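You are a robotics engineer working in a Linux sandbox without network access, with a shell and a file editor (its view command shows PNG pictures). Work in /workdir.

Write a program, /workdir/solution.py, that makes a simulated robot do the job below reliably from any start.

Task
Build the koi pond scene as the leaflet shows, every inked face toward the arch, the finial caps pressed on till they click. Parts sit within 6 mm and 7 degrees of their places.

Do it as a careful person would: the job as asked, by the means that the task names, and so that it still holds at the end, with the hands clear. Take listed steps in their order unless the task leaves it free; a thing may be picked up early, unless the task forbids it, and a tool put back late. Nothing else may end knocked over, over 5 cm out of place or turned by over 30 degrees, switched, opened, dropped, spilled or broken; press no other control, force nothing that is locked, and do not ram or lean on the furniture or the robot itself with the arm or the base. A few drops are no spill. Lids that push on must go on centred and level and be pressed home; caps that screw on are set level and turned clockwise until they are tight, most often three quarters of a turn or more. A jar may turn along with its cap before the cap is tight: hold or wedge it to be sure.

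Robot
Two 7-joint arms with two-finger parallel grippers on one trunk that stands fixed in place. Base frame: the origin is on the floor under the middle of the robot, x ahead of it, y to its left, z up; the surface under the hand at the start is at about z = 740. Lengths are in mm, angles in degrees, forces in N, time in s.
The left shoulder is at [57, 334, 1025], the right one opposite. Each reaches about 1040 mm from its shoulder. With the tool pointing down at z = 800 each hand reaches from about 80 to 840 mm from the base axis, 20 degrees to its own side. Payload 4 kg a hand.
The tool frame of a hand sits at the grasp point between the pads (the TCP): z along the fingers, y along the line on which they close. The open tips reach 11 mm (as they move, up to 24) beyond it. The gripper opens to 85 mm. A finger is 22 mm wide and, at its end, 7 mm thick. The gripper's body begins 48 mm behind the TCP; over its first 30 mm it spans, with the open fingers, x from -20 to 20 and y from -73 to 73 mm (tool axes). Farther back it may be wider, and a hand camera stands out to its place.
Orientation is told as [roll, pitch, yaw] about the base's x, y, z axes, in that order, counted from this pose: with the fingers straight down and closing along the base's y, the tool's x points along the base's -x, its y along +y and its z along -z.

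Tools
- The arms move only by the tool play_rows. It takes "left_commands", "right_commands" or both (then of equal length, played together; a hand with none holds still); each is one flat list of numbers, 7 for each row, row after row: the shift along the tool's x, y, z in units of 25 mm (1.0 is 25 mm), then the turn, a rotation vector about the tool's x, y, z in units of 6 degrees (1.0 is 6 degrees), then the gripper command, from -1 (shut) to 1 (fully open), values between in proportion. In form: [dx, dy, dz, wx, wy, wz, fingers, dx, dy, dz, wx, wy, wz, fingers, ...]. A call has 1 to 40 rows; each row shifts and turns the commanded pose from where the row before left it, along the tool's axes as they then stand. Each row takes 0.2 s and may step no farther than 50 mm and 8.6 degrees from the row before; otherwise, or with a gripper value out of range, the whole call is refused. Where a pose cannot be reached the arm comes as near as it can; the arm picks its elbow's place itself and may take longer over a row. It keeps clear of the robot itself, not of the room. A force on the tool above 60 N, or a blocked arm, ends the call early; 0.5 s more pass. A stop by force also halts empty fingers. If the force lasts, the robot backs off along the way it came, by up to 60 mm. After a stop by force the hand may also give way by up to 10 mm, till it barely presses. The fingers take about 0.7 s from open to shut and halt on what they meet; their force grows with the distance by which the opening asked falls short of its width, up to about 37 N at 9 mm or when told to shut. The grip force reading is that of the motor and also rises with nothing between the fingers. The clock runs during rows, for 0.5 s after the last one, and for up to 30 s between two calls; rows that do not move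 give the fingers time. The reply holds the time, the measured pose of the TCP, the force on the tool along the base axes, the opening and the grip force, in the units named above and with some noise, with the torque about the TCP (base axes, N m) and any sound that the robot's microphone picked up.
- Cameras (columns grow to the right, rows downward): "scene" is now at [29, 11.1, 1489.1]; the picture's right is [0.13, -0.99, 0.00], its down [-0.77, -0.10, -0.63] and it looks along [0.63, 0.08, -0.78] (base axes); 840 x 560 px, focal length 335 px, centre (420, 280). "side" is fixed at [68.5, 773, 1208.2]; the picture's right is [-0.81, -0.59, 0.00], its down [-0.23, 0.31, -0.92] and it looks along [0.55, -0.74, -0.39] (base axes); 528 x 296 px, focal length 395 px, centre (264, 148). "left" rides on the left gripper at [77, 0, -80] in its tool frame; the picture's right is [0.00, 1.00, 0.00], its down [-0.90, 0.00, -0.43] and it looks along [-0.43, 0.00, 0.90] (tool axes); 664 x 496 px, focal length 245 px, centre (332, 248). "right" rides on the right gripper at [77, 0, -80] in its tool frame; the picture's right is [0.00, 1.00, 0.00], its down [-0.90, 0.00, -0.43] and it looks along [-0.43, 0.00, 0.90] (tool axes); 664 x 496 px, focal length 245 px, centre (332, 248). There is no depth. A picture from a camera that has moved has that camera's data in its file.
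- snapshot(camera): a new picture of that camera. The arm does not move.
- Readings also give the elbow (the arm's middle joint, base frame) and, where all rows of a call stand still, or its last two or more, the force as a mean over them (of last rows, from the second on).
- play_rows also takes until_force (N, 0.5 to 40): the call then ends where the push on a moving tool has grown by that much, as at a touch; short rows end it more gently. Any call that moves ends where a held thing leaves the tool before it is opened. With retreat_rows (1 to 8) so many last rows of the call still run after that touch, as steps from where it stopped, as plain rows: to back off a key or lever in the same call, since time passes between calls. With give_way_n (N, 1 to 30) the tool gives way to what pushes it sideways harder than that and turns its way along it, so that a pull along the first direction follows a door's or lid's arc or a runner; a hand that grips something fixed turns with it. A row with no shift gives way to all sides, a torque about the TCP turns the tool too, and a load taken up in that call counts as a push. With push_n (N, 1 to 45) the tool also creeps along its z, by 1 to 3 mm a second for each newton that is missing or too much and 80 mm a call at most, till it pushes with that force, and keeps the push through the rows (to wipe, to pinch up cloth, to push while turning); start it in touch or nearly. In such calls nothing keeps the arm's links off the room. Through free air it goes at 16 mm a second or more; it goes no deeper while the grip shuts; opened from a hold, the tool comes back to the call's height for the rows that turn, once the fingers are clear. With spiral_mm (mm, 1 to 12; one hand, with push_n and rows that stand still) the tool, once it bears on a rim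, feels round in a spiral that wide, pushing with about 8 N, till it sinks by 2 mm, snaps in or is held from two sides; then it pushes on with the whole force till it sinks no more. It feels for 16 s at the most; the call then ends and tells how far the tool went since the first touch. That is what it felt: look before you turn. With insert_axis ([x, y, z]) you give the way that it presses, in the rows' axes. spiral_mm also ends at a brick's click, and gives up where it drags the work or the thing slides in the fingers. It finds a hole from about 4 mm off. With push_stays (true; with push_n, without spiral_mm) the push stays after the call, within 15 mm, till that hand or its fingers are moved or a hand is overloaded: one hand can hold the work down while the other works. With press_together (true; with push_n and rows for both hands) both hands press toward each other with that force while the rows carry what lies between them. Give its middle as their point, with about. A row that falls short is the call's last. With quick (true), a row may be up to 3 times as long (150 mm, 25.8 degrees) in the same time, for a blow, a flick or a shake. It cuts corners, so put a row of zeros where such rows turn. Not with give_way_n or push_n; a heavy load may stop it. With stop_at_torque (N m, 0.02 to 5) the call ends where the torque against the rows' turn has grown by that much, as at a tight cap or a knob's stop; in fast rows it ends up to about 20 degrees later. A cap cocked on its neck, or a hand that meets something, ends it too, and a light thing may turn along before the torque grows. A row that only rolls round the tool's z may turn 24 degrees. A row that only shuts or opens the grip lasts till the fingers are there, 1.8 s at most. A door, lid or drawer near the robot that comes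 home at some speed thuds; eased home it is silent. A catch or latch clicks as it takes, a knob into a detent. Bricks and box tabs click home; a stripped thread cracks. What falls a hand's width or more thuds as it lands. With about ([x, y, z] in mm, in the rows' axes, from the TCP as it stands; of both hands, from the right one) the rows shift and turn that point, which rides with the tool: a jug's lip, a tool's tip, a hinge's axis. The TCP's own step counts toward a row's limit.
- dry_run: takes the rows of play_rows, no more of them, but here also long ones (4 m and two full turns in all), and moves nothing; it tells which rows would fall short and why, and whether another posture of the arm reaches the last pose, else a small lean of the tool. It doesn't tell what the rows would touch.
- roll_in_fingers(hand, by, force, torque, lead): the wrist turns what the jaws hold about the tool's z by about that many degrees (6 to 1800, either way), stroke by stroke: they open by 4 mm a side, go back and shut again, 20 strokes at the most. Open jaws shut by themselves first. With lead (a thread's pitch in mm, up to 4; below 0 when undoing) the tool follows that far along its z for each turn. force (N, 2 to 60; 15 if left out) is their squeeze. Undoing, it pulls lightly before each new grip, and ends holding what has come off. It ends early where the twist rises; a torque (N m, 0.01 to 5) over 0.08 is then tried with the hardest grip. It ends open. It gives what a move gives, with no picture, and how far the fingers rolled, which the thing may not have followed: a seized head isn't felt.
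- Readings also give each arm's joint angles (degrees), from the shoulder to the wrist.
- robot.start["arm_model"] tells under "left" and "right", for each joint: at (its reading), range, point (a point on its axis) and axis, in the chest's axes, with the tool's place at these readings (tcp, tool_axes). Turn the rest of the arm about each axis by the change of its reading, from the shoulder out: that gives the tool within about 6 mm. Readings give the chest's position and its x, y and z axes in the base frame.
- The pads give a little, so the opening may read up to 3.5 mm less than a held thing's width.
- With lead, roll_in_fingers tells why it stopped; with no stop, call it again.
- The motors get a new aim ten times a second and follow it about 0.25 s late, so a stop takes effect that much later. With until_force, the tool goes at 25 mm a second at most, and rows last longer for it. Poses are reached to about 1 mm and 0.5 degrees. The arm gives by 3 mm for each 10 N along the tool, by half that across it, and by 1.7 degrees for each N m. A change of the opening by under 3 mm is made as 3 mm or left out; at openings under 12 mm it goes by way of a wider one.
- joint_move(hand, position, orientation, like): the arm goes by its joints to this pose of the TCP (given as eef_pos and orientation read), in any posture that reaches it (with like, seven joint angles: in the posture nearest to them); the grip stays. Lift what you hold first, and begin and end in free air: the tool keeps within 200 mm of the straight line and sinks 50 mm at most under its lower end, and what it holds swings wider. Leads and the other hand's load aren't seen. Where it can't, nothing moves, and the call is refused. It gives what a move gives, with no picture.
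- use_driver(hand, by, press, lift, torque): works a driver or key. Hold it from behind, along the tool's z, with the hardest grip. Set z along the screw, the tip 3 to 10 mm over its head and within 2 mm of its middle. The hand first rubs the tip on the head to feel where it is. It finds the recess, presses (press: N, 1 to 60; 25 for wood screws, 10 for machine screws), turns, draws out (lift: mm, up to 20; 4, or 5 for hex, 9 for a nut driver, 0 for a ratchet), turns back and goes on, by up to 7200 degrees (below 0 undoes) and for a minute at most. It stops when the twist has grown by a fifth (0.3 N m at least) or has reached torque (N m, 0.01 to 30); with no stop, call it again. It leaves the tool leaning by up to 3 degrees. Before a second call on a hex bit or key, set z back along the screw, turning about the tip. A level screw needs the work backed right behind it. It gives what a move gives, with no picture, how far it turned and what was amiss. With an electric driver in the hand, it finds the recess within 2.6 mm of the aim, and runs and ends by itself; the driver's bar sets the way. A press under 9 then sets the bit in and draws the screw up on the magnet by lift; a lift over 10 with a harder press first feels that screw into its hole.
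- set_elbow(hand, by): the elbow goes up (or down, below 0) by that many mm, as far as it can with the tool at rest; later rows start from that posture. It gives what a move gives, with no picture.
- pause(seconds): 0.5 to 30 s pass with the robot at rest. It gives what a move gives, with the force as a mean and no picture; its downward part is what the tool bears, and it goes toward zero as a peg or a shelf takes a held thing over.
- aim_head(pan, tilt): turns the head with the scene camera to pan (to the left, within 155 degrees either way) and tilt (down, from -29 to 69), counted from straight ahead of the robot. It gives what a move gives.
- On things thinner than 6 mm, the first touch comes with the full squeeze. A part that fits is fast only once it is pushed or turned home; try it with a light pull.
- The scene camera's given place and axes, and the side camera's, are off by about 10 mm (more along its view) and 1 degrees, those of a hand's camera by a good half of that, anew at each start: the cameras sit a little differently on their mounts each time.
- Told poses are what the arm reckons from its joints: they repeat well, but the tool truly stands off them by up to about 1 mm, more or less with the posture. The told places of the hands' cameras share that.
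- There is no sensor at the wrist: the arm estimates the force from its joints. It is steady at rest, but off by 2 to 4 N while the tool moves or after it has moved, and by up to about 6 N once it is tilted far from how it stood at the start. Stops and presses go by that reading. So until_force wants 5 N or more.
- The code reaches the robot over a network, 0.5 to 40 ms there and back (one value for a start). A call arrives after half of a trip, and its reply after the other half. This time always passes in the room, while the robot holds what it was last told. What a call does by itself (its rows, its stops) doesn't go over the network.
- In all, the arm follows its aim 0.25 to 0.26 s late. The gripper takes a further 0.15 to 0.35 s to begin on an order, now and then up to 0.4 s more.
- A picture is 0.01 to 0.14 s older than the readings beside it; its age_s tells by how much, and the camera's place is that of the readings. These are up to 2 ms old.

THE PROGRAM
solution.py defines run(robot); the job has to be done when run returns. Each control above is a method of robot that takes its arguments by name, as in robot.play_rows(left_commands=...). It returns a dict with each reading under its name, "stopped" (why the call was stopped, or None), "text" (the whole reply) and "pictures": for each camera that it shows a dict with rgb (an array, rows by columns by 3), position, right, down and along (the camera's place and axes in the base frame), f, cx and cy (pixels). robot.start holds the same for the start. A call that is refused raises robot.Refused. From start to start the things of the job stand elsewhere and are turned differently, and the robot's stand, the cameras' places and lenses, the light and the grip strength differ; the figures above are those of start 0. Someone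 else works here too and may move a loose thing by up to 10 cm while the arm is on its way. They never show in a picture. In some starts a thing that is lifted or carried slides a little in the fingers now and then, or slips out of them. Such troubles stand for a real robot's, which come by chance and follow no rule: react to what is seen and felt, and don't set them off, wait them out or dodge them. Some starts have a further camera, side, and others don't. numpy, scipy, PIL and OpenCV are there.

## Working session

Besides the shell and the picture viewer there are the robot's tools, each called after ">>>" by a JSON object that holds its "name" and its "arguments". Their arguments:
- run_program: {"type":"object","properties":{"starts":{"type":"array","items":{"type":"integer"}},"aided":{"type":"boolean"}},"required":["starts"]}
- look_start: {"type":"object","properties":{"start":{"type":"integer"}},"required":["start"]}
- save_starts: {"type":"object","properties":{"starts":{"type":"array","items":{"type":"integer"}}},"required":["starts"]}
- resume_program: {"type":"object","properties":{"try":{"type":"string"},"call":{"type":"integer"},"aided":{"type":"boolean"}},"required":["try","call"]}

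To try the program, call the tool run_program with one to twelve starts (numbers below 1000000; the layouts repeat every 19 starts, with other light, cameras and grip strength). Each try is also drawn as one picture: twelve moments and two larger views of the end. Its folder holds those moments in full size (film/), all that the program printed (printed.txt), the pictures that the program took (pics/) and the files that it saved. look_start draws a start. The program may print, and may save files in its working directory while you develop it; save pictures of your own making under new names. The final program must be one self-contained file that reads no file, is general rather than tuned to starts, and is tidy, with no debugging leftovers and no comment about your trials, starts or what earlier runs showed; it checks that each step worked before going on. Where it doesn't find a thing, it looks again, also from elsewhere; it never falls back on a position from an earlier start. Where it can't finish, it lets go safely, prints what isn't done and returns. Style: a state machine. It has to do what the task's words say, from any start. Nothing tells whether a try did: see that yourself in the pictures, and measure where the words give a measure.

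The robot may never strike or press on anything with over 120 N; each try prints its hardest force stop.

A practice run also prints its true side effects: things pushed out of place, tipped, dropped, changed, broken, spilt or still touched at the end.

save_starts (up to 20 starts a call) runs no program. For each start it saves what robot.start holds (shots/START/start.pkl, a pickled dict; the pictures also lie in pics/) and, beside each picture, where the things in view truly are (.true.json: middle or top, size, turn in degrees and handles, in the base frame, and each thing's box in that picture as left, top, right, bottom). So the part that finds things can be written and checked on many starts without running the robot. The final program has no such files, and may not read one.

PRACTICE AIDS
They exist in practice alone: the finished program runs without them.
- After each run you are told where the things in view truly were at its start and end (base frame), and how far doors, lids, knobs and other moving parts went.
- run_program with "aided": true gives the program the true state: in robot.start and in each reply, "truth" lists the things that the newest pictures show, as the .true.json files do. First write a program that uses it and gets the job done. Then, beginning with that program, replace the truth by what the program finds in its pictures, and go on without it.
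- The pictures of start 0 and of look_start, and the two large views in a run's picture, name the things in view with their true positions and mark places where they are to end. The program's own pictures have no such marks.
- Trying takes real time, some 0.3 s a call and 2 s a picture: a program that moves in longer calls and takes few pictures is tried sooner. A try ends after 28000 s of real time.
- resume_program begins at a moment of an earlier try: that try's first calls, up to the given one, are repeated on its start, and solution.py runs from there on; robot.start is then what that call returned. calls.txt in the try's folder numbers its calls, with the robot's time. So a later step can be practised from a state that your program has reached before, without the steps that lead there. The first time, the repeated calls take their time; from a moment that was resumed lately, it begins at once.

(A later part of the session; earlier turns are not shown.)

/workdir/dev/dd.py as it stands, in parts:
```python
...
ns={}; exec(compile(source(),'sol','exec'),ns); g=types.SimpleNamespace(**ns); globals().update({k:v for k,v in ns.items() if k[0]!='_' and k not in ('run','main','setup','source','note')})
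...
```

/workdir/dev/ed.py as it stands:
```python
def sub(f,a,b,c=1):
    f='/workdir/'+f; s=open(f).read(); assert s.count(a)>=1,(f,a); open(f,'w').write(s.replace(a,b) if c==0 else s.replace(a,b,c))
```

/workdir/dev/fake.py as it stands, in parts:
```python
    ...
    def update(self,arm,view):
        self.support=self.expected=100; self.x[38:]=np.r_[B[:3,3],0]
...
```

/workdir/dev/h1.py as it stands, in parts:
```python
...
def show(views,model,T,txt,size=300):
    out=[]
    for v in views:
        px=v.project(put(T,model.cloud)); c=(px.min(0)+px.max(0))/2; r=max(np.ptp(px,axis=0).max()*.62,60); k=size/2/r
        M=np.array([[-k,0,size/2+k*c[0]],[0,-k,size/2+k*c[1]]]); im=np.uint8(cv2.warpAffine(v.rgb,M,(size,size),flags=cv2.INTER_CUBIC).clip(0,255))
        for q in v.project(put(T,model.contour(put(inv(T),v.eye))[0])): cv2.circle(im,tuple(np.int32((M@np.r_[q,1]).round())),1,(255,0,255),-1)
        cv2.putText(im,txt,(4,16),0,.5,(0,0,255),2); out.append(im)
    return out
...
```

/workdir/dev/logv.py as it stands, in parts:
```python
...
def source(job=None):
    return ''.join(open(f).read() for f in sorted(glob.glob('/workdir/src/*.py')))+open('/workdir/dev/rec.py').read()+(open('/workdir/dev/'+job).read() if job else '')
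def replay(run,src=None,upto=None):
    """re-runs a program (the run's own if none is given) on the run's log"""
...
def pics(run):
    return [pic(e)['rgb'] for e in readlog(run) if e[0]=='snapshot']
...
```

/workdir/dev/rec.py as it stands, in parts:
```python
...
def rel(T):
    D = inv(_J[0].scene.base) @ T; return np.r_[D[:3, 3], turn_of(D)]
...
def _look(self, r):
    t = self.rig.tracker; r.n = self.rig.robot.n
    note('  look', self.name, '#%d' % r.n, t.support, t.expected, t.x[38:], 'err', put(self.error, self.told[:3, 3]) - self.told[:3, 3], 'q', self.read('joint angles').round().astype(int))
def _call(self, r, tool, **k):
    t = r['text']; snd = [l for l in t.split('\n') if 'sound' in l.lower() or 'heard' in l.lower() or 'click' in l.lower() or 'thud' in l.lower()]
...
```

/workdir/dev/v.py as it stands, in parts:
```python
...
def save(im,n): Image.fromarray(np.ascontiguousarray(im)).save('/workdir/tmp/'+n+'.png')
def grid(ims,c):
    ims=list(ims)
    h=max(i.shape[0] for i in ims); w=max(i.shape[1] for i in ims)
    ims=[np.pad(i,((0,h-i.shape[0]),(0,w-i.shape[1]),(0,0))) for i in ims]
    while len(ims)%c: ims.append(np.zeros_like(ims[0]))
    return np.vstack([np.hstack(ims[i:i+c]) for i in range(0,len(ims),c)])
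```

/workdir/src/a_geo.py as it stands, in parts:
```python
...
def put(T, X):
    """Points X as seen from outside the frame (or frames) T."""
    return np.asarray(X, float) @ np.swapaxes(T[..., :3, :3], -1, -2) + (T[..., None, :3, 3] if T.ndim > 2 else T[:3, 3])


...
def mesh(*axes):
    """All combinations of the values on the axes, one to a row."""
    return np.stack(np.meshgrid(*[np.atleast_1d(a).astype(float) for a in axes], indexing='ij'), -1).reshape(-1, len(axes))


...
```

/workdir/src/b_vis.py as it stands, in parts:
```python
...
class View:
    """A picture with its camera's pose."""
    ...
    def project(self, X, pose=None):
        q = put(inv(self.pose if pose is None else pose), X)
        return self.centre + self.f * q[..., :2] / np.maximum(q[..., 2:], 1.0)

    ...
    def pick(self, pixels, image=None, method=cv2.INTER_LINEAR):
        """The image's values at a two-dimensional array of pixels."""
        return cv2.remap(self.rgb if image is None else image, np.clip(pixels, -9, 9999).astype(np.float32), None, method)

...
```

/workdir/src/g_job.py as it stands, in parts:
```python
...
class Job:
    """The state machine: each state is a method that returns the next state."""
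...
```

>>> {"name": "run_program", "arguments": {"starts": [1,3]}}

```text
start 1: the program ran to its end; ended at 371 s after 270 calls; force stops 0; side effects: none; picture: runs/018_start1/film.png
truly, at the start (base frame, mm): sky panel middle [650.0, 305.0, 822.0], turned -90.0 degrees; reed cutout middle [650.0, -124.0, 813.0], turned -90.0 degrees; reed cutout middle [650.0, -284.0, 813.0], turned -90.0 degrees; wave panel middle [590.0, 305.0, 794.0], turned -90.0 degrees; koi cutout middle [575.0, -285.0, 801.0], turned -90.0 degrees; koi cutout middle [575.0, -115.0, 801.0], turned -90.0 degrees; wave panel middle [530.0, 305.0, 786.0], turned -90.0 degrees; koi cutout middle [575.0, -199.0, 792.0], turned -90.0 degrees; koi cutout middle [500.0, -285.0, 792.0], turned -90.0 degrees; wave panel middle [470.0, 305.0, 778.0], turned -90.0 degrees; lily cutout middle [500.0, -120.0, 782.0], turned -90.0 degrees; lily cutout middle [500.0, -200.0, 782.0], turned -90.0 degrees; pebble panel middle [410.0, 305.0, 771.0], turned -90.0 degrees; arch post middle [650.0, -178.0, 829.0], turned -90.0 degrees; arch post middle [650.0, -232.0, 829.0], turned -90.0 degrees; arch beam middle [395.0, 5.0, 757.0], turned 74.0 degrees
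truly, at the end (base frame, mm): sky panel middle [650.0, 305.0, 822.0], turned -90.0 degrees; reed cutout middle [650.0, -124.0, 813.0], turned -90.0 degrees; reed cutout middle [650.0, -284.0, 813.0], turned -90.0 degrees; wave panel middle [590.0, 305.0, 794.0], turned -90.0 degrees; koi cutout middle [575.0, -285.0, 801.0], turned -90.0 degrees; koi cutout middle [575.0, -115.0, 801.0], turned -90.0 degrees; wave panel middle [530.0, 305.0, 786.0], turned -90.0 degrees; koi cutout middle [575.0, -199.0, 792.0], turned -90.0 degrees; koi cutout middle [500.0, -285.0, 792.0], turned -90.0 degrees; wave panel middle [470.0, 305.0, 778.0], turned -90.0 degrees; lily cutout middle [500.0, -120.0, 782.0], turned -90.0 degrees; lily cutout middle [500.0, -200.0, 782.0], turned -90.0 degrees; pebble panel middle [410.0, 305.0, 771.0], turned -90.0 degrees; arch post middle [489.0, -49.0, 832.0], turned -90.0 degrees; arch post middle [489.0, 149.0, 832.0], turned 90.0 degrees; arch beam middle [489.0, 50.0, 892.0], turned -90.0 degrees
Not done: left reed, right reed, sky, blue wave, orange koi, white koi, teal wave, yellow koi, red koi, green wave, left lily, right lily, pebbles

start 3: the program ran to its end; ended at 380 s after 297 calls; force stops 0; side effects: none; picture: runs/018_start3/film.png
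truly, at the start (base frame, mm): sky panel middle [700.0, 405.0, 822.0], turned -90.0 degrees; reed cutout middle [700.0, -24.0, 813.0], turned -90.0 degrees; reed cutout middle [700.0, -184.0, 813.0], turned -90.0 degrees; wave panel middle [640.0, 405.0, 794.0], turned -90.0 degrees; koi cutout middle [625.0, -185.0, 801.0], turned -90.0 degrees; koi cutout middle [625.0, -15.0, 801.0], turned -90.0 degrees; wave panel middle [580.0, 405.0, 786.0], turned -90.0 degrees; koi cutout middle [625.0, -99.0, 792.0], turned -90.0 degrees; koi cutout middle [550.0, -185.0, 792.0], turned -90.0 degrees; wave panel middle [520.0, 405.0, 778.0], turned -90.0 degrees; lily cutout middle [550.0, -20.0, 782.0], turned -90.0 degrees; lily cutout middle [550.0, -100.0, 782.0], turned -90.0 degrees; pebble panel middle [460.0, 405.0, 771.0], turned -90.0 degrees; arch post middle [700.0, -78.0, 829.0], turned -90.0 degrees; arch post middle [700.0, -132.0, 829.0], turned -90.0 degrees; arch beam middle [468.0, 150.0, 757.0], turned -90.0 degrees
truly, at the end (base frame, mm): sky panel middle [700.0, 405.0, 822.0], turned -90.0 degrees; reed cutout middle [700.0, -24.0, 813.0], turned -90.0 degrees; reed cutout middle [700.0, -184.0, 813.0], turned -90.0 degrees; wave panel middle [640.0, 405.0, 794.0], turned -90.0 degrees; koi cutout middle [625.0, -185.0, 801.0], turned -90.0 degrees; koi cutout middle [625.0, -15.0, 801.0], turned -90.0 degrees; wave panel middle [580.0, 405.0, 786.0], turned -90.0 degrees; koi cutout middle [625.0, -99.0, 792.0], turned -90.0 degrees; koi cutout middle [550.0, -185.0, 792.0], turned -90.0 degrees; wave panel middle [520.0, 405.0, 778.0], turned -90.0 degrees; lily cutout middle [550.0, -20.0, 782.0], turned -90.0 degrees; lily cutout middle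 [550.0, -100.0, 782.0], turned -90.0 degrees; pebble panel middle [460.0, 405.0, 771.0], turned -90.0 degrees; arch post middle [539.0, 51.0, 832.0], turned 0.0 degrees; arch post middle [539.0, 249.0, 832.0], turned -89.0 degrees; arch beam middle [539.0, 151.0, 892.0], turned -90.0 degrees
Trouble: there is no way to hold the right cap.
Trouble: there is no way to hold the right cap.
Trouble: there is no way to hold the right cap.
Trouble: there is no way to hold the right cap.
Not done: left reed, right reed, sky, blue wave, orange koi, white koi, teal wave, yellow koi, red koi, green wave, left lily, right lily, pebbles, right cap
```

```bash
cd /workdir; cat tmp/fake.out; cut -c1-230 runs/018_start1/notes.txt
```

```text
/workdir/dev/fake.py:117: UserWarning: Gimbal lock detected. Setting third angle to zero since it is not possible to uniquely determine all angles.
  def call(**kw): r.c+=1; x=getattr(F,name)(**kw); r.t=F.t; r.n+=name=='snapshot'; return x
1 0 t 1933 real 575 swings 29 noroute 230 | Trouble: there is no way to the seat of the left post. | Trouble: there is no way to the seat of the left post. | Trouble: there is no way to the seat of the left post. | Trouble: there is no way to the seat of the left post. | Trouble: the left post takes too many steps. | Trouble: the left post takes too many steps. | Trouble: the left post takes too many steps. | Trouble: the free hand cannot see the left post. | Not done: left post, beam, left cap, right cap | 
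2 0 t 682 real 75 swings 1 noroute 2 | The scene is built. | 
   0    0.0 FIND_BASE   real 0
   2    4.6     joint_move left {} None [] F [1.9, 1.2, -0.4] op 85.2 z 1089.9 q [ -80   27 -102   98   30   79  156]
   4    7.9     joint_move right {} None [] F [0.4, -2.8, -0.4] op 85.2 z 1090.2 q [ -80   27 -102   98   30   79  156]
   8   12.1   look right #1 0 0 [0. 0. 0. 0.] err [0. 0. 0.] q [ 12  40 -62  63  34  95 116]
   8   12.1 SURVEY   real 16
  12   15.3   look right #2 274 300 [567.41  49.59 759.28  -0.29] err [-0.03 -0.21 -0.8 ] q [ 18  53 -55  64  45  81 114]
  16   19.2   look right #3 258 300 [564.08  51.89 761.54  -0.23] err [ 0.11 -0.25 -0.3 ] q [-11  48 -72 101  60  52 149]
  20   23.2   look right #4 289 300 [564.6   49.87 767.99  -0.06] err [-0.36 -0.23 -0.5 ] q [ 48  45 -20  83  52  62  68]
  24   25.9   look right #5 292 300 [564.87  49.97 767.93  -0.06] err [-0.24  0.03 -0.35] q [ 40  34 -16 114  86  29  67]
  28   29.0   look right #6 260 300 [565.    50.05 767.9   -0.06] err [-0.02 -0.02 -0.2 ] q [ -8   5 -36 118  18  42 140]
  28   29.0     match post 1 0.74 [  84.86 -228.18   -3.      0.      0.     -0.  ]
  28   29.0     match post 1 0.70 [  78.25 -281.18   -3.      0.      0.     -0.  ]
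  28   29.0     match lily 1 0.60 [ -64.68 -249.98   -3.      0.      0.     -0.  ]
  28   29.0     match lily 1 0.57 [ -64.86 -169.92   -3.      0.      0.     -0.  ]
  28   29.0     match red koi 1 0.61 [ -64.91 -335.04   -3.      0.      0.     -0.  ]
  28   29.0     match yellow koi 1 0.57 [   9.66 -249.93   -3.      0.      0.     -0.  ]
  28   29.0     match white koi 1 0.59 [  10.04 -165.1    -3.      0.      0.     -0.  ]
  28   29.0     match orange koi 1 0.64 [  10.01 -335.02   -3.      0.      0.     -0.  ]
  28   29.0     match reed 1 0.55 [  83.11 -175.26   -3.      0.      0.     -0.  ]
  28   29.0     match reed 1 0.38 [  84.59 -334.68   -3.      0.      0.     -0.  ]
  32   33.7   look right #7 106 128 [565.12  50.01 767.8   -0.05] err [ 0.03 -0.1  -0.38] q [ -3  30 -28  96  29  47 132]
  32   33.7     match reed 1 0.50 [  84.99 -334.8    -3.      0.      0.     -0.  ]
  36   37.2   look right #8 167 194 [565.18  50.1  768.48  -0.02] err [ 0.26  0.2  -0.29] q [ 11  22 -41 102  15  63 123]
  36   37.2     seek beam 1 0.60 [-170.03  -45.01  -20.68    0.      0.    -16.28] low -0.7 real 50
  36   37.2     seek cap 1 0.86 [-152.92 -245.71  -10.98   30.66   86.16  -30.66] low -0.7 real 50
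  36   37.2     seek cap 1 0.80 [-132.23 -328.45  -10.98   36.26   84.6   -36.26] low -0.7 real 51
  40   43.0   look right #9 254 258 [565.35  50.24 769.19  -0.01] err [ 0.24 -0.12 -0.15] q [-13  52 -40  91 -31  38 104]
  44   46.4   look right #10 292 292 [565.33  50.24 769.11  -0.  ] err [ 0.07 -0.15  0.06] q [25 45 -9 68 -7 59 62]
  50   56.5   look left #11 284 300 [565.51  49.96 769.12  -0.03] err [ 0.7   0.77 -0.  ] q [  3  46 -58  79  42  75 117]
  54   60.9   look left #12 258 300 [565.27  50.26 769.13   0.  ] err [ 0.27  1.56 -0.74] q [-29  47 -79 108  56  51 160]
  58   64.7   look left #13 293 300 [565.51  50.06 768.75  -0.03] err [1.79 2.1  0.95] q [ 41  36 -19 101  55  51  66]
  62   67.8   look left #14 291 300 [565.34  50.26 768.75   0.  ] err [2.08 2.49 0.89] q [ 29  28 -14 127 110  22  50]
  66   72.2   look left #15 270 300 [565.29  50.29 768.67   0.02] err [0.42 1.5  0.42] q [-51   1 -58 122   5  38 171]
  66   72.2     match pebbles 1 0.75 [-155.35  255.02   -3.      0.      0.      0.  ]
  66   72.2     match green wave 1 0.62 [-95.16 255.07  -3.     0.     0.     0.  ]
  66   72.2     match teal wave 1 0.84 [-35.12 255.    -3.     0.     0.     0.  ]
  66   72.2     match blue wave 1 0.82 [ 24.7  255.05  -3.     0.     0.     0.  ]
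  66   72.2     match sky 1 0.68 [ 85.53 255.23  -3.     0.     0.     0.  ]
  70   78.5   look left #16 273 278 [565.1   50.59 768.44   0.06] err [ 1.14  2.21 -0.25] q [-28  55 -47  92 -19  43 102]
  74   81.4   look left #17 295 296 [565.01  50.68 768.44   0.07] err [1.48 2.2  0.35] q [  9  41 -21  79   0  56  65]
  76   86.8 LOCATE left post  real 110
  80   91.0   look right #18 123 143 [565.02  50.7  768.44   0.07] err [ 0.11  0.45 -0.31] q [-28  45 -71  99  64  60 118]
  80   91.0     match post 1 0.72 [  85.02 -282.2    -3.      0.      0.     -0.12]
  80   91.0 PLAN left post  real 116
  80   91.0   plan right usual w 14.0 off 0 tips [ 0.  0. 80.] z [-0.   -0.21 -0.98] part [  85.02 -282.2    -3.      0.      0.    179.88]
  80   91.0 PICK left post  real 117
  82   91.0     no route right [  85.03 -277.21  122.48] slack 94
  85  107.3     joint_move right {} None [] F [0.0, 0.0, -1.9] op 85.2 z 1088.0 q [-46   1 -44  99  13  80 -91]
  90  116.5     play_rows right {'until_force': 12} None [] F [-0.4, -0.7, -1.7] op 31.3 z 868.3 q [   1   55  -35   61   41   78 -126]
  91  117.9     grip right 0 13.9 29.5
  92  119.3 CONSIDER left post  real 151
  92  119.3   about 0
  92  119.3 CARRY left post [ 162.16 -381.22   17.84    0.14   -0.48 -179.9 ] real 151
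  97  128.9 ALIGN left post [ 0.04  0.14 24.9  -0.1  -0.08 -0.15] real 167
  99  129.9   look right #19 60 85 [565.08  50.84 768.45   0.13] err [-0.34  0.38 -0.41] q [ 17  65 -75  64  59  76  12]
 104  135.9   look left #20 283 290 [564.92  50.87 768.37   0.1 ] err [1.55 2.17 0.52] q [ -91  -29 -130  129   30   16   91]
 104  135.9     match post 1 0.76 [-76.02  98.27  26.6   -0.58   0.01  -0.07]
 104  135.9   gauge slide [-0.   -0.81  1.3  -0.49  0.    0.  ] at [-0.02 -0.73 26.6  -0.58  0.01 -0.07]
 104  135.9 INSERT left post [-0.02 -0.73 26.6  -0.58  0.01 -0.07] real 180
 106  139.5     play_rows right {'until_force': 6} None [] F [-2.4, -0.4, 1.6] op 13.9 z 872.9 q [ 16  68 -75  67  61  74  11]
 106  139.5 RELEASE left post [-0.01 -0.42  1.93 -0.18  0.11 -0.05] real 185
 107  140.8     grip right 23.4 23.9 0.1
 108  142.3 CHECK left post  real 188
 110  143.3   look left #21 276 281 [564.93  50.87 768.36   0.09] err [1.54 2.17 0.54] q [ -91  -29 -130  129   30   16   91]
 110  143.3     match post 1 0.72 [-75.99  98.59   0.    -0.01  -0.     0.  ]
 110  143.3     match post 1 0.73 [-75.99  98.57   8.    -0.04  -0.     0.  ]
 110  143.3 LOCATE right post  real 190
 117  152.8   look right #22 179 204 [564.93  50.88 768.37   0.1 ] err [-0.04  0.59 -0.35] q [-22  61 -90  94  80  81 107]
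 117  152.8     match right post 1 0.73 [  84.93 -228.08   -3.      0.      0.     -0.12]
 117  152.8 PLAN right post  real 201
 117  152.8   plan right usual w 14.0 off 0 tips [ 0.  0. 80.] z [ 0.    0.07 -1.  ] part [  84.93 -228.08   -3.      0.      0.     -0.12]
 117  152.8 PICK right post  real 201
 122  160.9     play_rows right {'until_force': 12} None [] F [-1.5, -0.5, -1.0] op 30.7 z 869.7 q [-14  69 -76  63  62  85  43]
 123  162.5     grip right 0 13.9 30.0
 124  163.8 CONSIDER right post [ 161.1  -128.68   18.91    0.11   -0.19   -0.07] real 216
 124  163.8   about 0
 124  163.8 CARRY right post [ 161.1  -128.68   18.91    0.11   -0.19   -0.07] real 216
 129  172.1 ALIGN right post [ 0.25 -0.55 28.33  0.12 -0.18 -0.07] real 230
 131  173.1   look right #23 259 262 [564.87  50.8  768.38   0.07] err [-0.14  0.48 -0.27] q [ -6  58 -78  87  56  77  15]
 135  175.9   look left #24 273 282 [564.88  50.8  768.38   0.08] err [2.31 2.   0.42] q [ -91  -35 -144  110   25   24   97]
 135  175.9     match post 1 0.85 [-75.33 -99.85  28.56   0.01  -0.2   -0.04]
 135  175.9   gauge slide [ 0.14 -0.3   0.15 -0.1  -0.   -0.  ] at [ 0.67 -0.85 28.56  0.01 -0.2  -0.04]
 135  175.9 INSERT right post [ 0.67 -0.85 28.56  0.01 -0.2  -0.04] real 238
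 141  182.4     play_rows right {'until_force': 6} None [] F [0.0, -0.7, -0.2] op 13.9 z 872.9 q [ -5  61 -76  88  58  75  14]
 141  182.4 RELEASE right post [ 0.03  0.35  0.45  0.01  0.3  -0.11] real 250
 142  183.5     grip right 23.4 23.9 0.0
 143  184.8 CHECK right post  real 254
 145  185.8   look left #25 268 271 [564.87  50.78 768.38   0.08] err [2.31 2.01 0.44] q [ -91  -35 -144  110   25   24   97]
 145  185.8     match post 1 0.75 [-75.91 -99.07   0.    -0.1   -0.     0.  ]
 145  185.8     match post 1 0.75 [-75.9  -99.06   8.    -0.09  -0.     0.  ]
 145  185.8 LOCATE beam  real 256
 154  198.5   look right #26 95 117 [564.81  50.81 768.41   0.07] err [-0.2   0.34 -0.37] q [  6  69 -92  73  53 100  97]
 158  202.0   look right #27 153 196 [564.83  50.9  768.42   0.07] err [-0.44  0.3  -0.45] q [  -9   68 -108  118   73   88  121]
 158  202.0     seek beam 2 0.64 [-169.48  -44.41  -22.56    0.      0.    -16.25] low -2.6 real 281
 158  202.0 PLAN beam  real 281
 158  202.0   plan left usual w 22.0 off 0 tips [0.   0.   4.41] z [ 0.05  0.17 -0.98] part [-169.48  -44.41  -22.56    0.      0.    163.75]
 158  202.0 PICK beam  real 282
 162  206.6     no route left [-170.65  -48.41   65.48] slack 220
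 163  220.1     joint_move left {} None [] F [1.7, -0.9, -0.7] op 85.2 z 1087.8 q [-39  -1 -35 101   9  77 -71]
 167  224.5   look left #28 158 168 [564.93  50.7  768.3    0.07] err [1.35 2.21 0.28] q [  29   44  -35   93   36   61 -152]
 167  224.5     match beam 1 0.78 [-169.64  -44.45  -22.44    0.      0.    163.6 ]
 169  227.6     play_rows left {'until_force': 12} None [] F [1.9, 0.4, -1.5] op 36.0 z 773.8 q [  31   50  -32   95   41   54 -156]
 170  228.9     grip left 0 22.0 29.3
 171  230.3 CONSIDER beam [ -93.67  -45.26 -114.57   -0.31   -0.14  163.85] real 319
 171  230.3   about 0
 171  230.3 CARRY beam [ -93.67  -45.26 -114.57   -0.31   -0.14  163.85] real 320
 175  241.7 ALIGN beam [-0.67  0.04 38.84 -0.32  0.06 -0.03] real 339
 177  242.7   look left #29 199 201 [565.32  50.62 768.31   0.09] err [ 0.42  2.1  -0.88] q [-12  57 -85  87  54  78  18]
 182  250.0   look right #30 224 254 [565.24  50.56 768.29   0.09] err [-0.03  0.3  -0.39] q [ 67  52 -25  64  60 100  49]
 186  253.8   look right #31 217 257 [565.29  50.65 768.28   0.09] err [-0.29  0.11 -0.2 ] q [  5   7 -49 131  80  17  90]
 186  253.8     match beam 3 0.82 [-77.5   -0.4  155.9   -0.22   0.08  -0.05]
 186  253.8   gauge slide [-0.28 -0.48  2.47  0.1  -0.    0.  ] at [-1.5  -0.4  40.9  -0.22  0.08 -0.05]
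 186  253.8 INSERT beam [-1.5  -0.4  40.9  -0.22  0.08 -0.05] real 360
 188  258.7     play_rows left {'until_force': 6} None [] F [1.1, 0.2, -1.2] op 22.0 z 911.3 q [-11  59 -83  90  57  74  15]
 190  259.8   look right #32 218 257 [565.32  50.68 768.27   0.09] err [-0.32  0.11 -0.11] q [  5   7 -49 131  80  17  90]
 190  259.8     match beam 1 0.77 [-74.36   0.04 115.65   0.33  -0.32   0.38]
 190  259.8   gauge slide [ 0.96 -0.55  1.79  0.23 -0.    0.05] at [ 1.64  0.04  0.65  0.33 -0.32  0.38]
 190  259.8 RELEASE beam [ 1.64  0.04  0.65  0.33 -0.32  0.38] real 373
 191  261.2     grip left 31.5 31.9 0.2
 192  262.6 CHECK beam  real 378
 194  263.6   look right #33 220 256 [565.33  50.68 768.25   0.1 ] err [-0.33  0.12 -0.07] q [  5   7 -49 131  80  17  90]
 194  263.6     match beam 1 0.80 [-74.53   0.37 115.13  -0.01   0.     0.03]
 194  263.6     match beam 1 0.80 [-74.64   0.33 115.21  -0.01  -0.    -0.  ]
 194  263.6 LOCATE left cap  real 380
 198  267.8   look right #34 57 71 [565.16  50.73 768.34   0.07] err [ 0.3   0.19 -0.41] q [-16  50 -55  92  31  74 134]
 202  271.3   look right #35 49 64 [565.13  50.8  768.38   0.06] err [ 0.07  0.19 -0.32] q [-44  45 -78 127  59  44 165]
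 202  271.3     seek cap 2 0.78 [-141.47 -253.7   -10.03 -103.58   38.51  103.58] low 0.3 real 392
 202  271.3 PLAN left cap  real 392
 202  271.3   plan left usual w 19.4 off 0 tips [ 5.91  0.   12.76] z [ 0.16 -0.14 -0.98] part [-141.47 -253.7   -10.03 -103.58   38.51  103.58]
 202  271.3 PICK left cap  real 393
 210  284.9   look left #36 0 19 [565.13  50.8  768.38   0.06] err [ 1.62  2.16 -0.84] q [ 27  74 -83  75  84  82 119]
 210  284.9     match cap 1 0.88 [-141.22 -253.75  -10.03 -103.13   39.06  103.13]
 212  288.5     play_rows left {'until_force': 12} None [] F [1.4, 0.2, -0.7] op 27.9 z 776.5 q [ 26  79 -81  78  88  77 118]
 213  289.9     grip left 0 19.5 29.8
 214  291.2 CONSIDER left cap [ -65.28 -353.53 -119.63 -102.59   39.46  103.24] real 423
 214  291.2   about -105
 214  291.2 CARRY left cap [ 358.38   28.45 -119.63   88.36   54.06  -88.6 ] real 423
 218  302.2 FEEL left cap [-0.05  2.84 21.46 -0.28 -0.4  -0.44] real 448
 220  303.3   look left #37 44 56 [565.16  50.82 768.31   0.06] err [-0.33  0.84 -0.78] q [ -47  103 -102   87   30   72   74]
 222  307.1     play_rows left {'until_force': 6} stopped in row 11 (left hand): the force on the tool changed by as much as was asked; the  [] F [1.6, -0.9, 1.0] op 19.5 z 920.0 q [ -48  105 -101   88   33   71   75]
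 222  307.1 PRESS left cap [-0.42 -0.14  2.09  0.04  0.19  0.41] real 462
 223  310.5     play_rows left {'until_force': 25} stopped in row 14 (left hand): the force on the tool changed by as much as was asked; the  ['heard: snap'] F [2.4, -0.7, 3.2] op 19.5 z 916.2 q [ -48  106 -101   88   32   71   76
 224  311.2 RELEASE left cap [ 0.8   0.33 -1.32  0.16 -0.11  0.5 ] real 478
 225  312.5     grip left 29.0 28.8 0.1
 226  313.8 CHECK left cap  real 486
 228  314.9   look left #38 55 68 [565.16  50.83 768.28   0.07] err [-0.28  0.81 -0.81] q [ -48  102 -102   89   31   70   73]
 228  314.9     match cap 1 0.72 [-76.58  98.89 131.72   0.     0.     0.  ]
 228  314.9     match cap 1 0.52 [-76.21 100.22 133.32   0.     0.     0.  ]
 228  314.9 LOCATE right cap  real 488
 232  319.0   look right #39 25 39 [565.12  50.86 768.31   0.06] err [ 0.24  0.2  -0.46] q [-29  54 -62  91  38  80 138]
 236  323.3   look right #40 0 15 [565.12  50.86 768.31   0.06] err [ 0.1   0.41 -0.25] q [-58  58 -89 123  65  60 173]
 236  323.3     seek cap 2 0.81 [-122.42 -326.87   -9.25   97.45   45.56  -97.45] low 1.0 real 503
 236  323.3 PLAN right cap  real 503
 236  323.3   plan right usual w 19.4 off 0 tips [ 7.43  0.   12.97] z [ 0.04  0.05 -1.  ] part [-122.42 -326.87   -9.25   97.45   45.56  -97.45]
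 236  323.3 PICK right cap  real 503
 240  327.5   look right #41 0 0 [565.12  50.86 768.31   0.06] err [ 0.04  0.41 -0.32] q [-43  57 -80 118  65  63 163]
 240  327.5     match cap 1 0.84 [-122.53 -327.01   -9.25   96.83   46.22  -96.83]
 242  330.5     play_rows right {'until_force': 12} None [] F [0.8, 0.0, 1.0] op 28.8 z 776.3 q [-39  62 -72 121  74  58 157]
 243  332.0     grip right 0 19.5 29.6
 244  333.3 CONSIDER right cap [ 233.6    14.76 -117.84   19.05   88.53  -18.79] real 518
 244  333.3   about 90
 244  333.3 CARRY right cap [-229.46   46.2  -117.84 -104.68   37.37  104.75] real 519
 251  349.7 FEEL right cap [ 0.29 -0.61 21.57 -0.19  0.21 -0.13] real 551
 253  350.7   look right #42 12 18 [565.12  50.86 768.31   0.06] err [-0.13  0.41 -0.52] q [-47  91 -76 107  -9  30 109]
 259  356.9     play_rows right {'until_force': 6} None [] F [-2.9, -1.4, 6.4] op 19.5 z 917.0 q [-47  94 -75 107  -8  30 110]
 259  356.9 PRESS right cap [-0.42  0.33  2.55  0.15 -0.09 -0.04] real 567
 260  360.4     play_rows right {'until_force': 25} stopped in row 15 (right hand): the force on the tool changed by as much as was asked; the ['heard: snap'] F [-2.0, -1.2, 2.8] op 19.5 z 912.0 q [-47  95 -75 106  -7  30 110]
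 261  361.1 RELEASE right cap [-0.24  0.22 -1.96  0.3  -0.4  -0.25] real 583
 262  362.8     grip right 29.0 28.8 0.0
 263  364.1 CHECK right cap  real 591
 265  365.2   look right #43 19 32 [565.12  50.86 768.31   0.06] err [-0.12  0.4  -0.51] q [-47  90 -76 108  -8  29 107]
 265  365.2     match cap 1 0.69 [ -76.4  -101.14  131.9     0.      0.      0.  ]
 265  365.2     match cap 1 0.50 [ -76.54 -101.21  134.6     0.      0.      0.  ]
 265  365.2 FINISH   real 593
```

View /workdir/runs/018_start1/film.png

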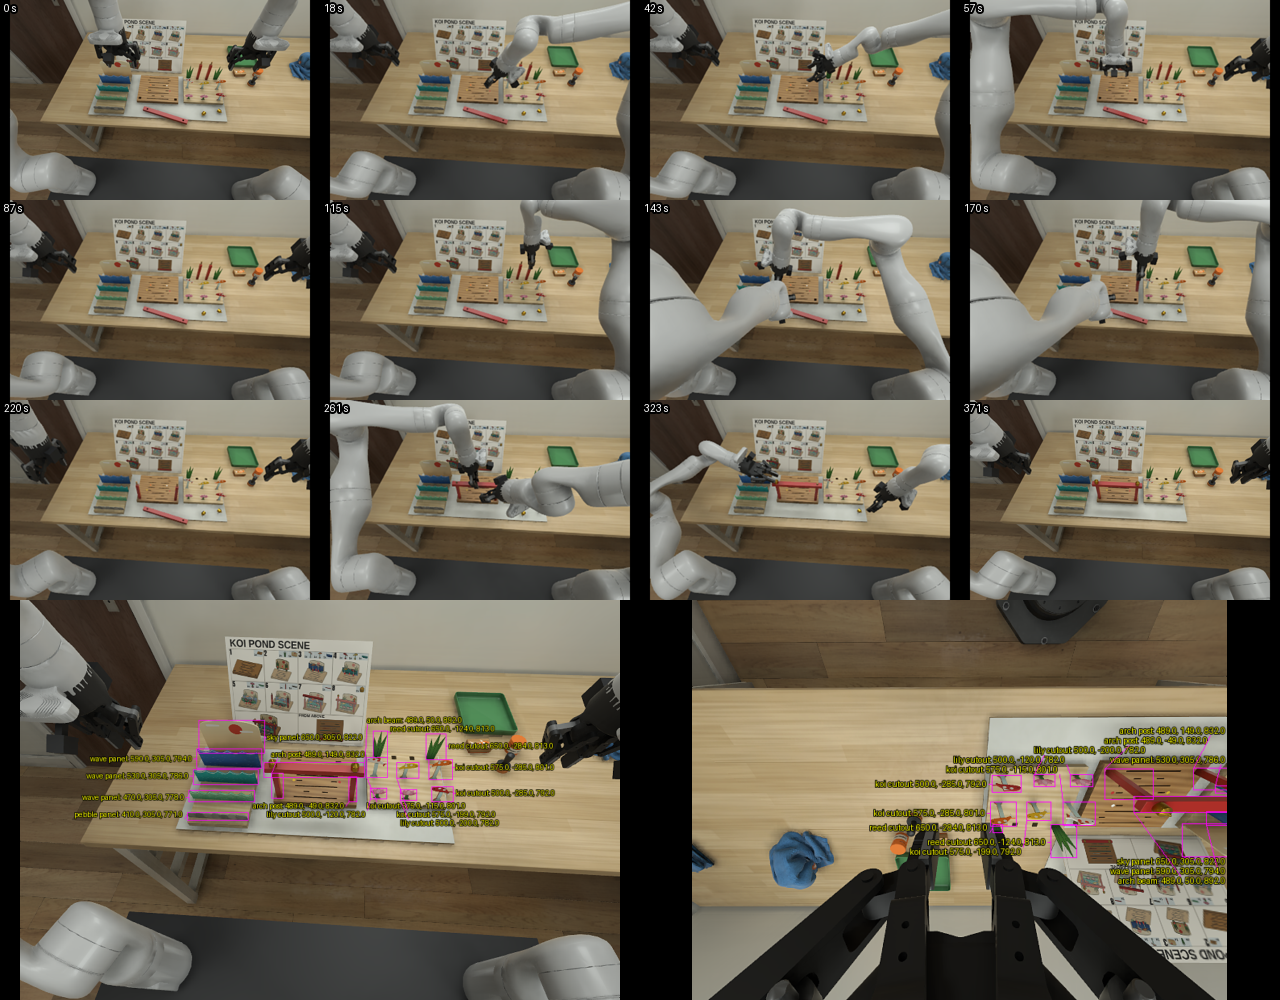

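```bash
cd /workdir; cat tmp/fake.out | cut -c1-400; sed -n '/LOCATE left cap/,$p' runs/018_start3/notes.txt | cut -c1-200 | head -70; grep -n "seek" runs/018_start3/notes.txt | head -8| cut -c1-200
```

```text
/workdir/dev/fake.py:117: UserWarning: Gimbal lock detected. Setting third angle to zero since it is not possible to uniquely determine all angles.
  def call(**kw): r.c+=1; x=getattr(F,name)(**kw); r.t=F.t; r.n+=name=='snapshot'; return x
1 0 t 1933 real 575 swings 29 noroute 230 | Trouble: there is no way to the seat of the left post. | Trouble: there is no way to the seat of the left post. | Trouble: there is no way to the seat of the left post. | Trouble: there is no way to the seat of the left post. | Trouble: the left post takes too many steps. | Trouble: the left post takes too many steps. | Trouble: the left post takes too m
2 0 t 682 real 75 swings 1 noroute 2 | The scene is built. | 
 201  255.6 LOCATE left cap  real 378
 208  265.8   look right #35 0 15 [614.68 151.12 768.2    0.17] err [ 0.06  0.25 -0.38] q [-15  66 -73  74  48  92 128]
 212  269.3   look right #36 80 126 [614.65 151.11 768.22   0.17] err [ 0.01  0.26 -0.35] q [-37  65 -90 113  71  69 160]
 212  269.3     seek cap 2 0.71 [-117.62 -335.62   -9.57  -90.16   52.92   90.16] low 0.7 real 400
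 212  269.3 PLAN left cap  real 400
 212  269.3   plan right usual w 19.4 off 0 tips [ 4.44  0.   12.34] z [ 0.17 -0.3  -0.94] part [-117.62 -335.62   -9.57  -90.16   52.92   90.16]
 212  269.3 PICK left cap  real 401
 218  278.8   look right #37 0 0 [614.65 151.11 768.22   0.17] err [ 0.03  0.17 -0.28] q [ -1  54 -61 101  67  76  34]
 218  278.8     match cap 1 0.79 [-117.49 -335.28   -9.57  -90.5    52.6    90.5 ]
 220  282.2     play_rows right {'until_force': 12} None [] F [-0.8, -0.5, 0.6] op 28.8 z 777.0 q [  0  59 -57 104  73  71  29]
 221  283.7     grip right 0 19.6 22.9
 222  285.0 CONSIDER left cap [ -41.14 -434.07 -118.16  -90.36   52.11   90.89] real 425
 222  285.0   about 105
 222  285.0 CARRY left cap [-408.64  152.08 -118.16  -11.76   89.04   11.7 ] real 425
 226  294.4 FEEL left cap [ 0.36  1.57 24.98  0.14 -0.05  0.11] real 449
 228  295.4   look right #38 0 0 [614.65 151.11 768.22   0.17] err [-0.22  0.44 -0.67] q [  2  90 -93  62  32  46  66]
 232  300.8     play_rows right {'until_force': 6} stopped in row 11 (right hand): the force on the tool changed by as much as was asked; the [] F [2.7, -0.4, 0.7] op 19.6 z 922.9 q [  1  92 -92  63  
 232  300.8 PRESS left cap [ 0.06 -0.47  2.56 -0.04 -0.35 -0.35] real 465
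 233  304.7     play_rows right {'until_force': 25} None ['heard: snap'] F [2.1, -0.4, 23.6] op 19.6 z 917.3 q [  1  94 -93  63  32  44  70]
 234  305.4 RELEASE left cap [ 0.29 -1.63 -2.6  -0.4  -2.05 -0.39] real 482
 235  307.6     grip right 29.1 28.8 0.0
 236  308.9 CHECK left cap  real 492
 238  309.9   look right #39 0 1 [614.65 151.11 768.22   0.17] err [-0.24  0.43 -0.68] q [  1  92 -92  63  32  45  68]
 238  309.9     match cap 1 0.43 [-75.7   97.01 130.89   0.     0.     0.  ]
 238  309.9     match cap 1 0.33 [-75.68  97.07 136.11   0.     0.     0.  ]
 238  309.9 LOCATE right cap  real 494
 238  309.9     no route right [  97.12 -252.75  125.51] slack 10
 238  309.9     no route right [  97.85 -258.33  125.51] slack 11
 238  309.9     no route right [  97.85 -247.17  125.51] slack 8
 246  324.1   look right #40 152 177 [614.59 150.99 768.26   0.17] err [ 0.19  0.53 -0.12] q [ 10  72 -76  24  69 102 147]
 248  324.1     no route right [  98.52 -281.49   92.6 ] slack 84
 250  324.1     no route right [ 109.12 -266.36   68.96] slack 75
 252  324.1     no route right [  87.93 -296.62  116.24] slack 92
 254  324.1     no route right [  90.53 -292.91   86.69] slack 127
 256  324.1     no route right [ 106.91 -269.51   96.5 ] slack 39
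 259  342.6     joint_move right {} None [] F [0.6, 1.2, 0.6] op 85.1 z 1088.4 q [ -49    6  -38   95   -8   75 -112]
 264  349.8   look right #41 138 153 [614.58 150.97 768.26   0.17] err [ 0.18  0.04 -0.19] q [   2   56  -26   57   16   60 -147]
 264  349.8     seek cap 2 0.78 [ 133.79 -243.04  -19.39  102.25   40.12 -102.25] low -9.1 real 549
 264  349.8 PLAN right cap  real 549
 264  349.8 RECOVER right cap there is no way to hold the right cap  real 549
 264  349.8 LOCATE right cap  real 549
 266  349.8     no route right [  90.51 -251.88  152.92] slack 8
 270  355.0   look right #42 186 195 [614.57 150.93 768.28   0.17] err [0.15 0.38 0.06] q [  25   65   38   24  -34   98 -175]
 274  358.2   look right #43 139 171 [614.57 150.9  768.28   0.16] err [ 0.24 -0.03 -0.12] q [  24   56   27   56  -34   66 -121]
 274  358.2     seek cap 2 0.82 [ 133.87 -243.74  -18.67  105.39   36.27 -105.39] low -8.4 real 561
 274  358.2 PLAN right cap  real 561
 274  358.2 RECOVER right cap there is no way to hold the right cap  real 561
 274  358.2 LOCATE right cap  real 561
 276  358.2     no route right [  89.86 -251.74  152.92] slack 9
 280  362.9   look right #44 181 195 [614.55 150.85 768.29   0.16] err [0.18 0.28 0.04] q [  26   64   38   26  -33   96 -175]
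 284  366.0   look right #45 131 159 [614.55 150.85 768.3    0.16] err [ 0.11 -0.05  0.04] q [  24   55   26   57  -34   65 -121]
 284  366.0     seek cap 2 0.82 [ 133.63 -243.45  -18.59  103.2    38.98 -103.2 ] low -8.3 real 575
 284  366.0 PLAN right cap  real 575
 284  366.0 RECOVER right cap there is no way to hold the right cap  real 575
 284  366.0 LOCATE right cap  real 575
 286  366.0     no route right [  90.12 -252.04  152.92] slack 9
 290  371.4   look right #46 180 195 [614.54 150.82 768.31   0.16] err [ 0.18  0.23 -0.04] q [  26   64   37   25  -33   97 -176]
 294  374.7   look right #47 136 164 [614.53 150.81 768.32   0.16] err [ 0.12 -0.06 -0.16] q [  24   55   28   57  -35   65 -121]
 294  374.7     seek cap 2 0.81 [ 133.79 -243.42  -18.86  103.8    38.25 -103.8 ] low -8.6 real 589
 294  374.7 PLAN right cap  real 589
 294  374.7 RECOVER right cap there is no way to hold the right cap  real 589
 294  374.7 FINISH   real 589
24:  36   40.6     seek beam 1 0.49 [-147.49   -0.19  -19.98    0.      0.      0.16] low 0.0 real 54
25:  36   40.6     seek cap 1 0.82 [-125.46 -324.04  -10.28   45.     81.6   -45.  ] low 0.0 real 55
26:  36   40.6     seek cap 1 0.37 [ -58.75  107.32  -10.28 -115.8    21.49  115.8 ] low 0.0 real 55
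28:  40   45.0     seek cap 1 0.81 [ 127.64 -242.85  -10.26  101.07   41.5  -101.07] low 0.0 real 61
97: 164  200.8     seek beam 2 0.64 [-146.66    0.2   -21.37    0.      0.      0.01] low -1.4 real 289
129: 212  269.3     seek cap 2 0.71 [-117.62 -335.62   -9.57  -90.16   52.92   90.16] low 0.7 real 400
163: 264  349.8     seek cap 2 0.78 [ 133.79 -243.04  -19.39  102.25   40.12 -102.25] low -9.1 real 549
170: 274  358.2     seek cap 2 0.82 [ 133.87 -243.74  -18.67  105.39   36.27 -105.39] low -8.4 real 561
```

View /workdir/runs/018_start3/film.png

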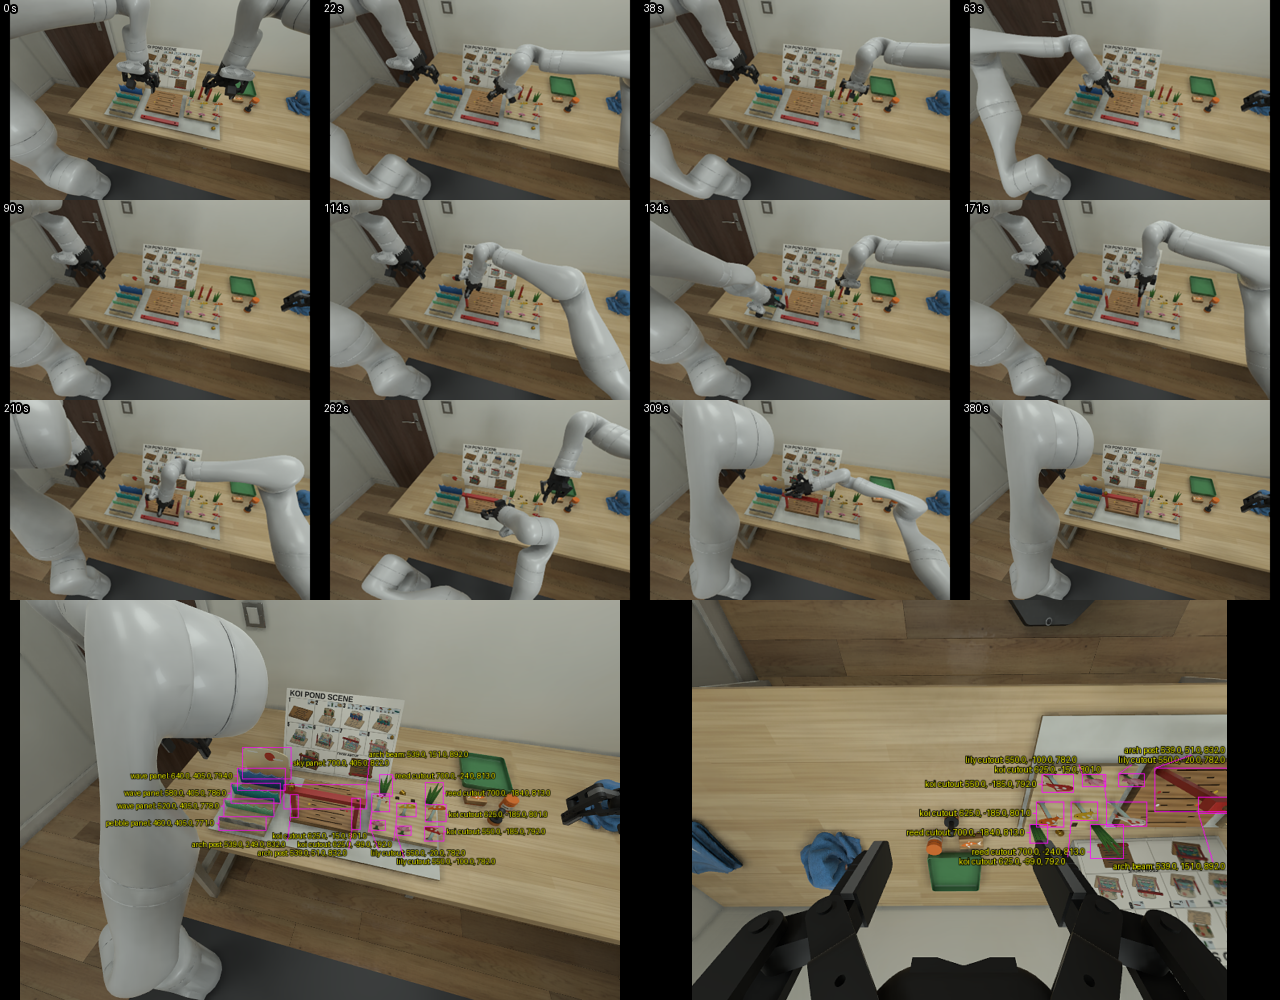

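```bash
cd /workdir/dev; pkill -f fake.py; cat > sk.py <<'EOF'
from dd import *
from h1 import show
def load(f):
    d=pickle.load(open(glob.glob('/workdir/runs/'+f)[0],'rb')); r=types.SimpleNamespace(start={**d['start'],**d['state']},c=0,t=0,n=0,Refused=KeyError)
    job=ns['_load'](Job(r),d); ns['_J'][0]=job; ns['_LOG'][0]=io.StringIO(); ns['_SEEKS']=False; views=[]
    for w in d.get('views',[]):
        v=View.__new__(View); vars(v).update(w); views.append(v)
    return job,views,d
if __name__=='__main__':
    ims=[]
    for f in sys.argv[1:]:
        job,views,d=load(f); ims+=show(views,job.part.model,d['found'][0],'%s %.2f'%(d['part'],d['found'][1]),size=330)
    save(grid(ims,4),'sk')
EOF
ls ../runs/018_start3/seek*; python - <<'EOF'
from sk import *
job,views,d=load('018_start3/seek274*')
ims=[np.uint8(v.rgb)[::-1,::-1] for v in views]
save(np.vstack([np.hstack(ims),np.hstack(show(views,job.part.model,d['found'][0],'',size=664))[100:-100]]),'a')
print([rel(v.pose) for v in views])
EOF
```

```text
../runs/018_start3/seek164_8.pkl
../runs/018_start3/seek212_9.pkl
../runs/018_start3/seek264_10.pkl
../runs/018_start3/seek274_11.pkl
../runs/018_start3/seek284_12.pkl
../runs/018_start3/seek294_13.pkl
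[array([  18.45, -281.91,  236.83,   99.22,  129.24,   27.14]), array([  50.59, -359.43,  155.36,   48.92,  152.58,   52.42])]
```

View /workdir/tmp/a.png

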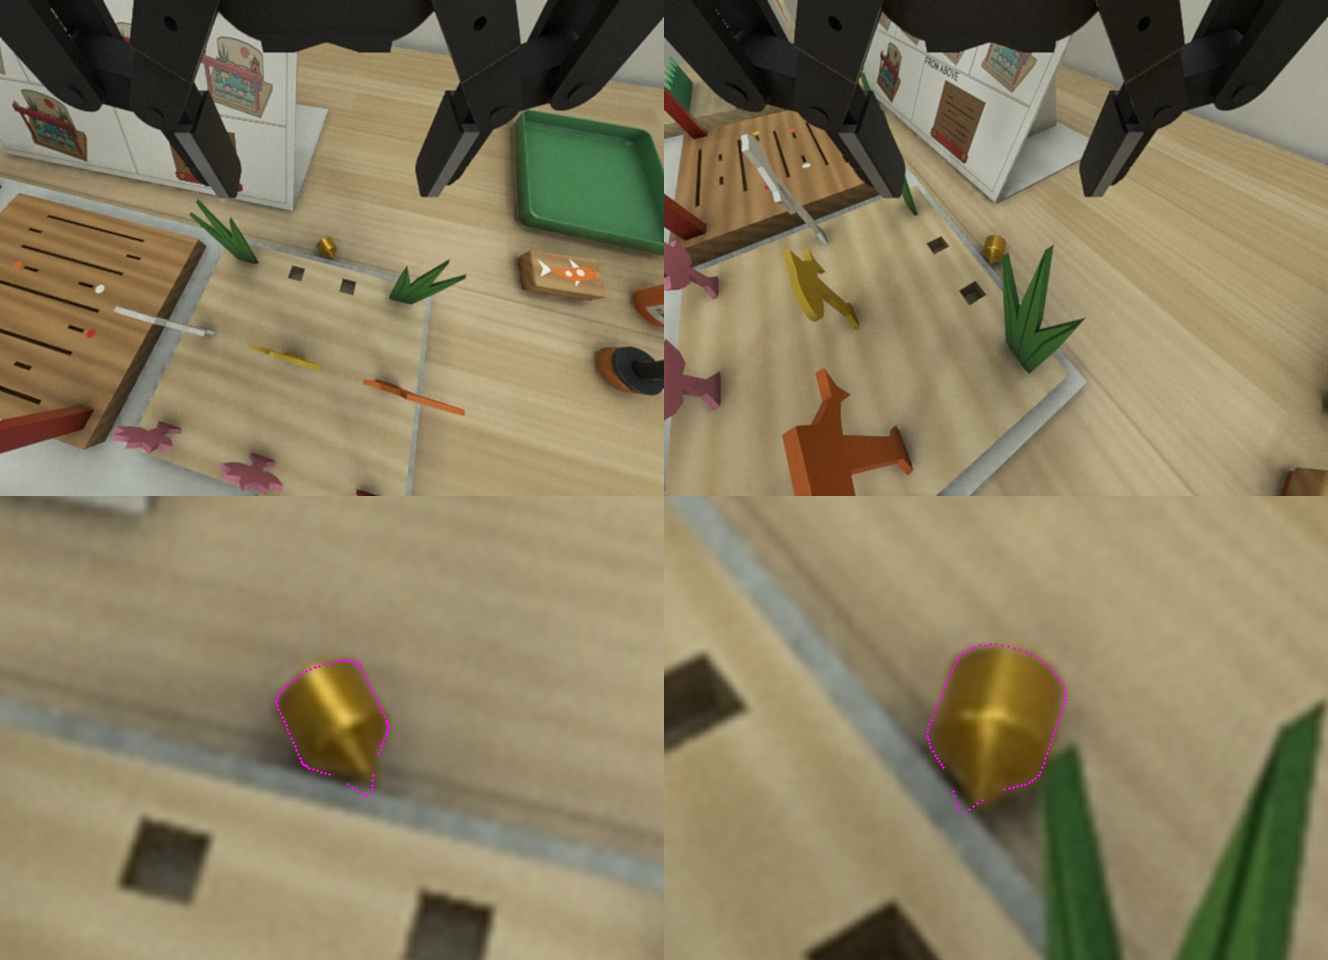

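```bash
cd /workdir/dev; export OMP_NUM_THREADS=1 OPENBLAS_NUM_THREADS=1; PYTHONPATH=.:$PYTHONPATH python - <<'EOF'
from ed import sub
sub('dev/rec.py',"    t = self.rig.tracker; r.n = self.rig.robot.n\n","    t = self.rig.tracker; r.n = self.rig.robot.n\n    if _SEEKS: _pk.dump(({k: v for k, v in vars(r).items() if k != 'rgb'}, t.base), open('views.pkl', 'ab'))\n")
EOF
cat >> sk.py <<'EOF'
def runviews(run):
    P=pics(run); out=[]
    with open(glob.glob('/workdir/runs/%s/views.pkl'%run)[0],'rb') as f:
        while True:
            try: w,B=pickle.load(f)
            except EOFError: break
            v=View.__new__(View); vars(v).update(w); v.rgb=np.float32(P[v.n-1]); v.base=B; out.append(v)
    return out
def plan_view(v,B,z,x0=-220,x1=260,y0=-420,y1=380,s=1.5):
    xs=x1-np.arange(int((x1-x0)*s))/s; ys=y1-np.arange(int((y1-y0)*s))/s
    im=np.uint8(v.pick(v.project(put(B,mesh(xs,ys,z))).reshape(len(xs),len(ys),2),method=cv2.INTER_CUBIC).clip(0,255))
    for x in range(-400,400,20):
        for y in range(-500,500,20): cv2.circle(im,(int((y1-y)*s),int((x1-x)*s)),2 if x%100==0 and y%100==0 else 1,(255,0,255) if x%100 and y%100 else (0,0,255),-1)
    return im
EOF
cat > rv.py <<'EOF'
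import sys; from logv import *
for run in sys.argv[1:]:
    ns,views,job=replay(run,upto=75)
    with open('/workdir/runs/%s/views.pkl'%run,'wb') as f:
        for v in views:
            if hasattr(v,'n'): pickle.dump(({k:x for k,x in vars(v).items() if k!='rgb'},job.scene.base),f)
EOF
python rv.py 018_start1 & python rv.py 018_start3; wait; rm -f ../tmp/*.pkl.bak ../tmp/ck*.pkl ../tmp/seek*.pkl; python - <<'EOF'
from sk import *
V=runviews('018_start3'); print(len(V))
job,views,d=load('018_start3/seek274*'); B=job.scene.base
save(np.vstack([plan_view(V[8],B,-20,40,260,-400,100,2.6),plan_view(V[8],B,-29,40,260,-400,100,2.6)]),'a'); print(rel(V[8].pose))
save(grid([np.uint8(v.rgb[::-1,::-1]) for v in V[:12]],4)[::2,::2],'b')
EOF
```

```text
17
[ -23.54 -251.5   240.86  110.05  108.74   30.17]
```

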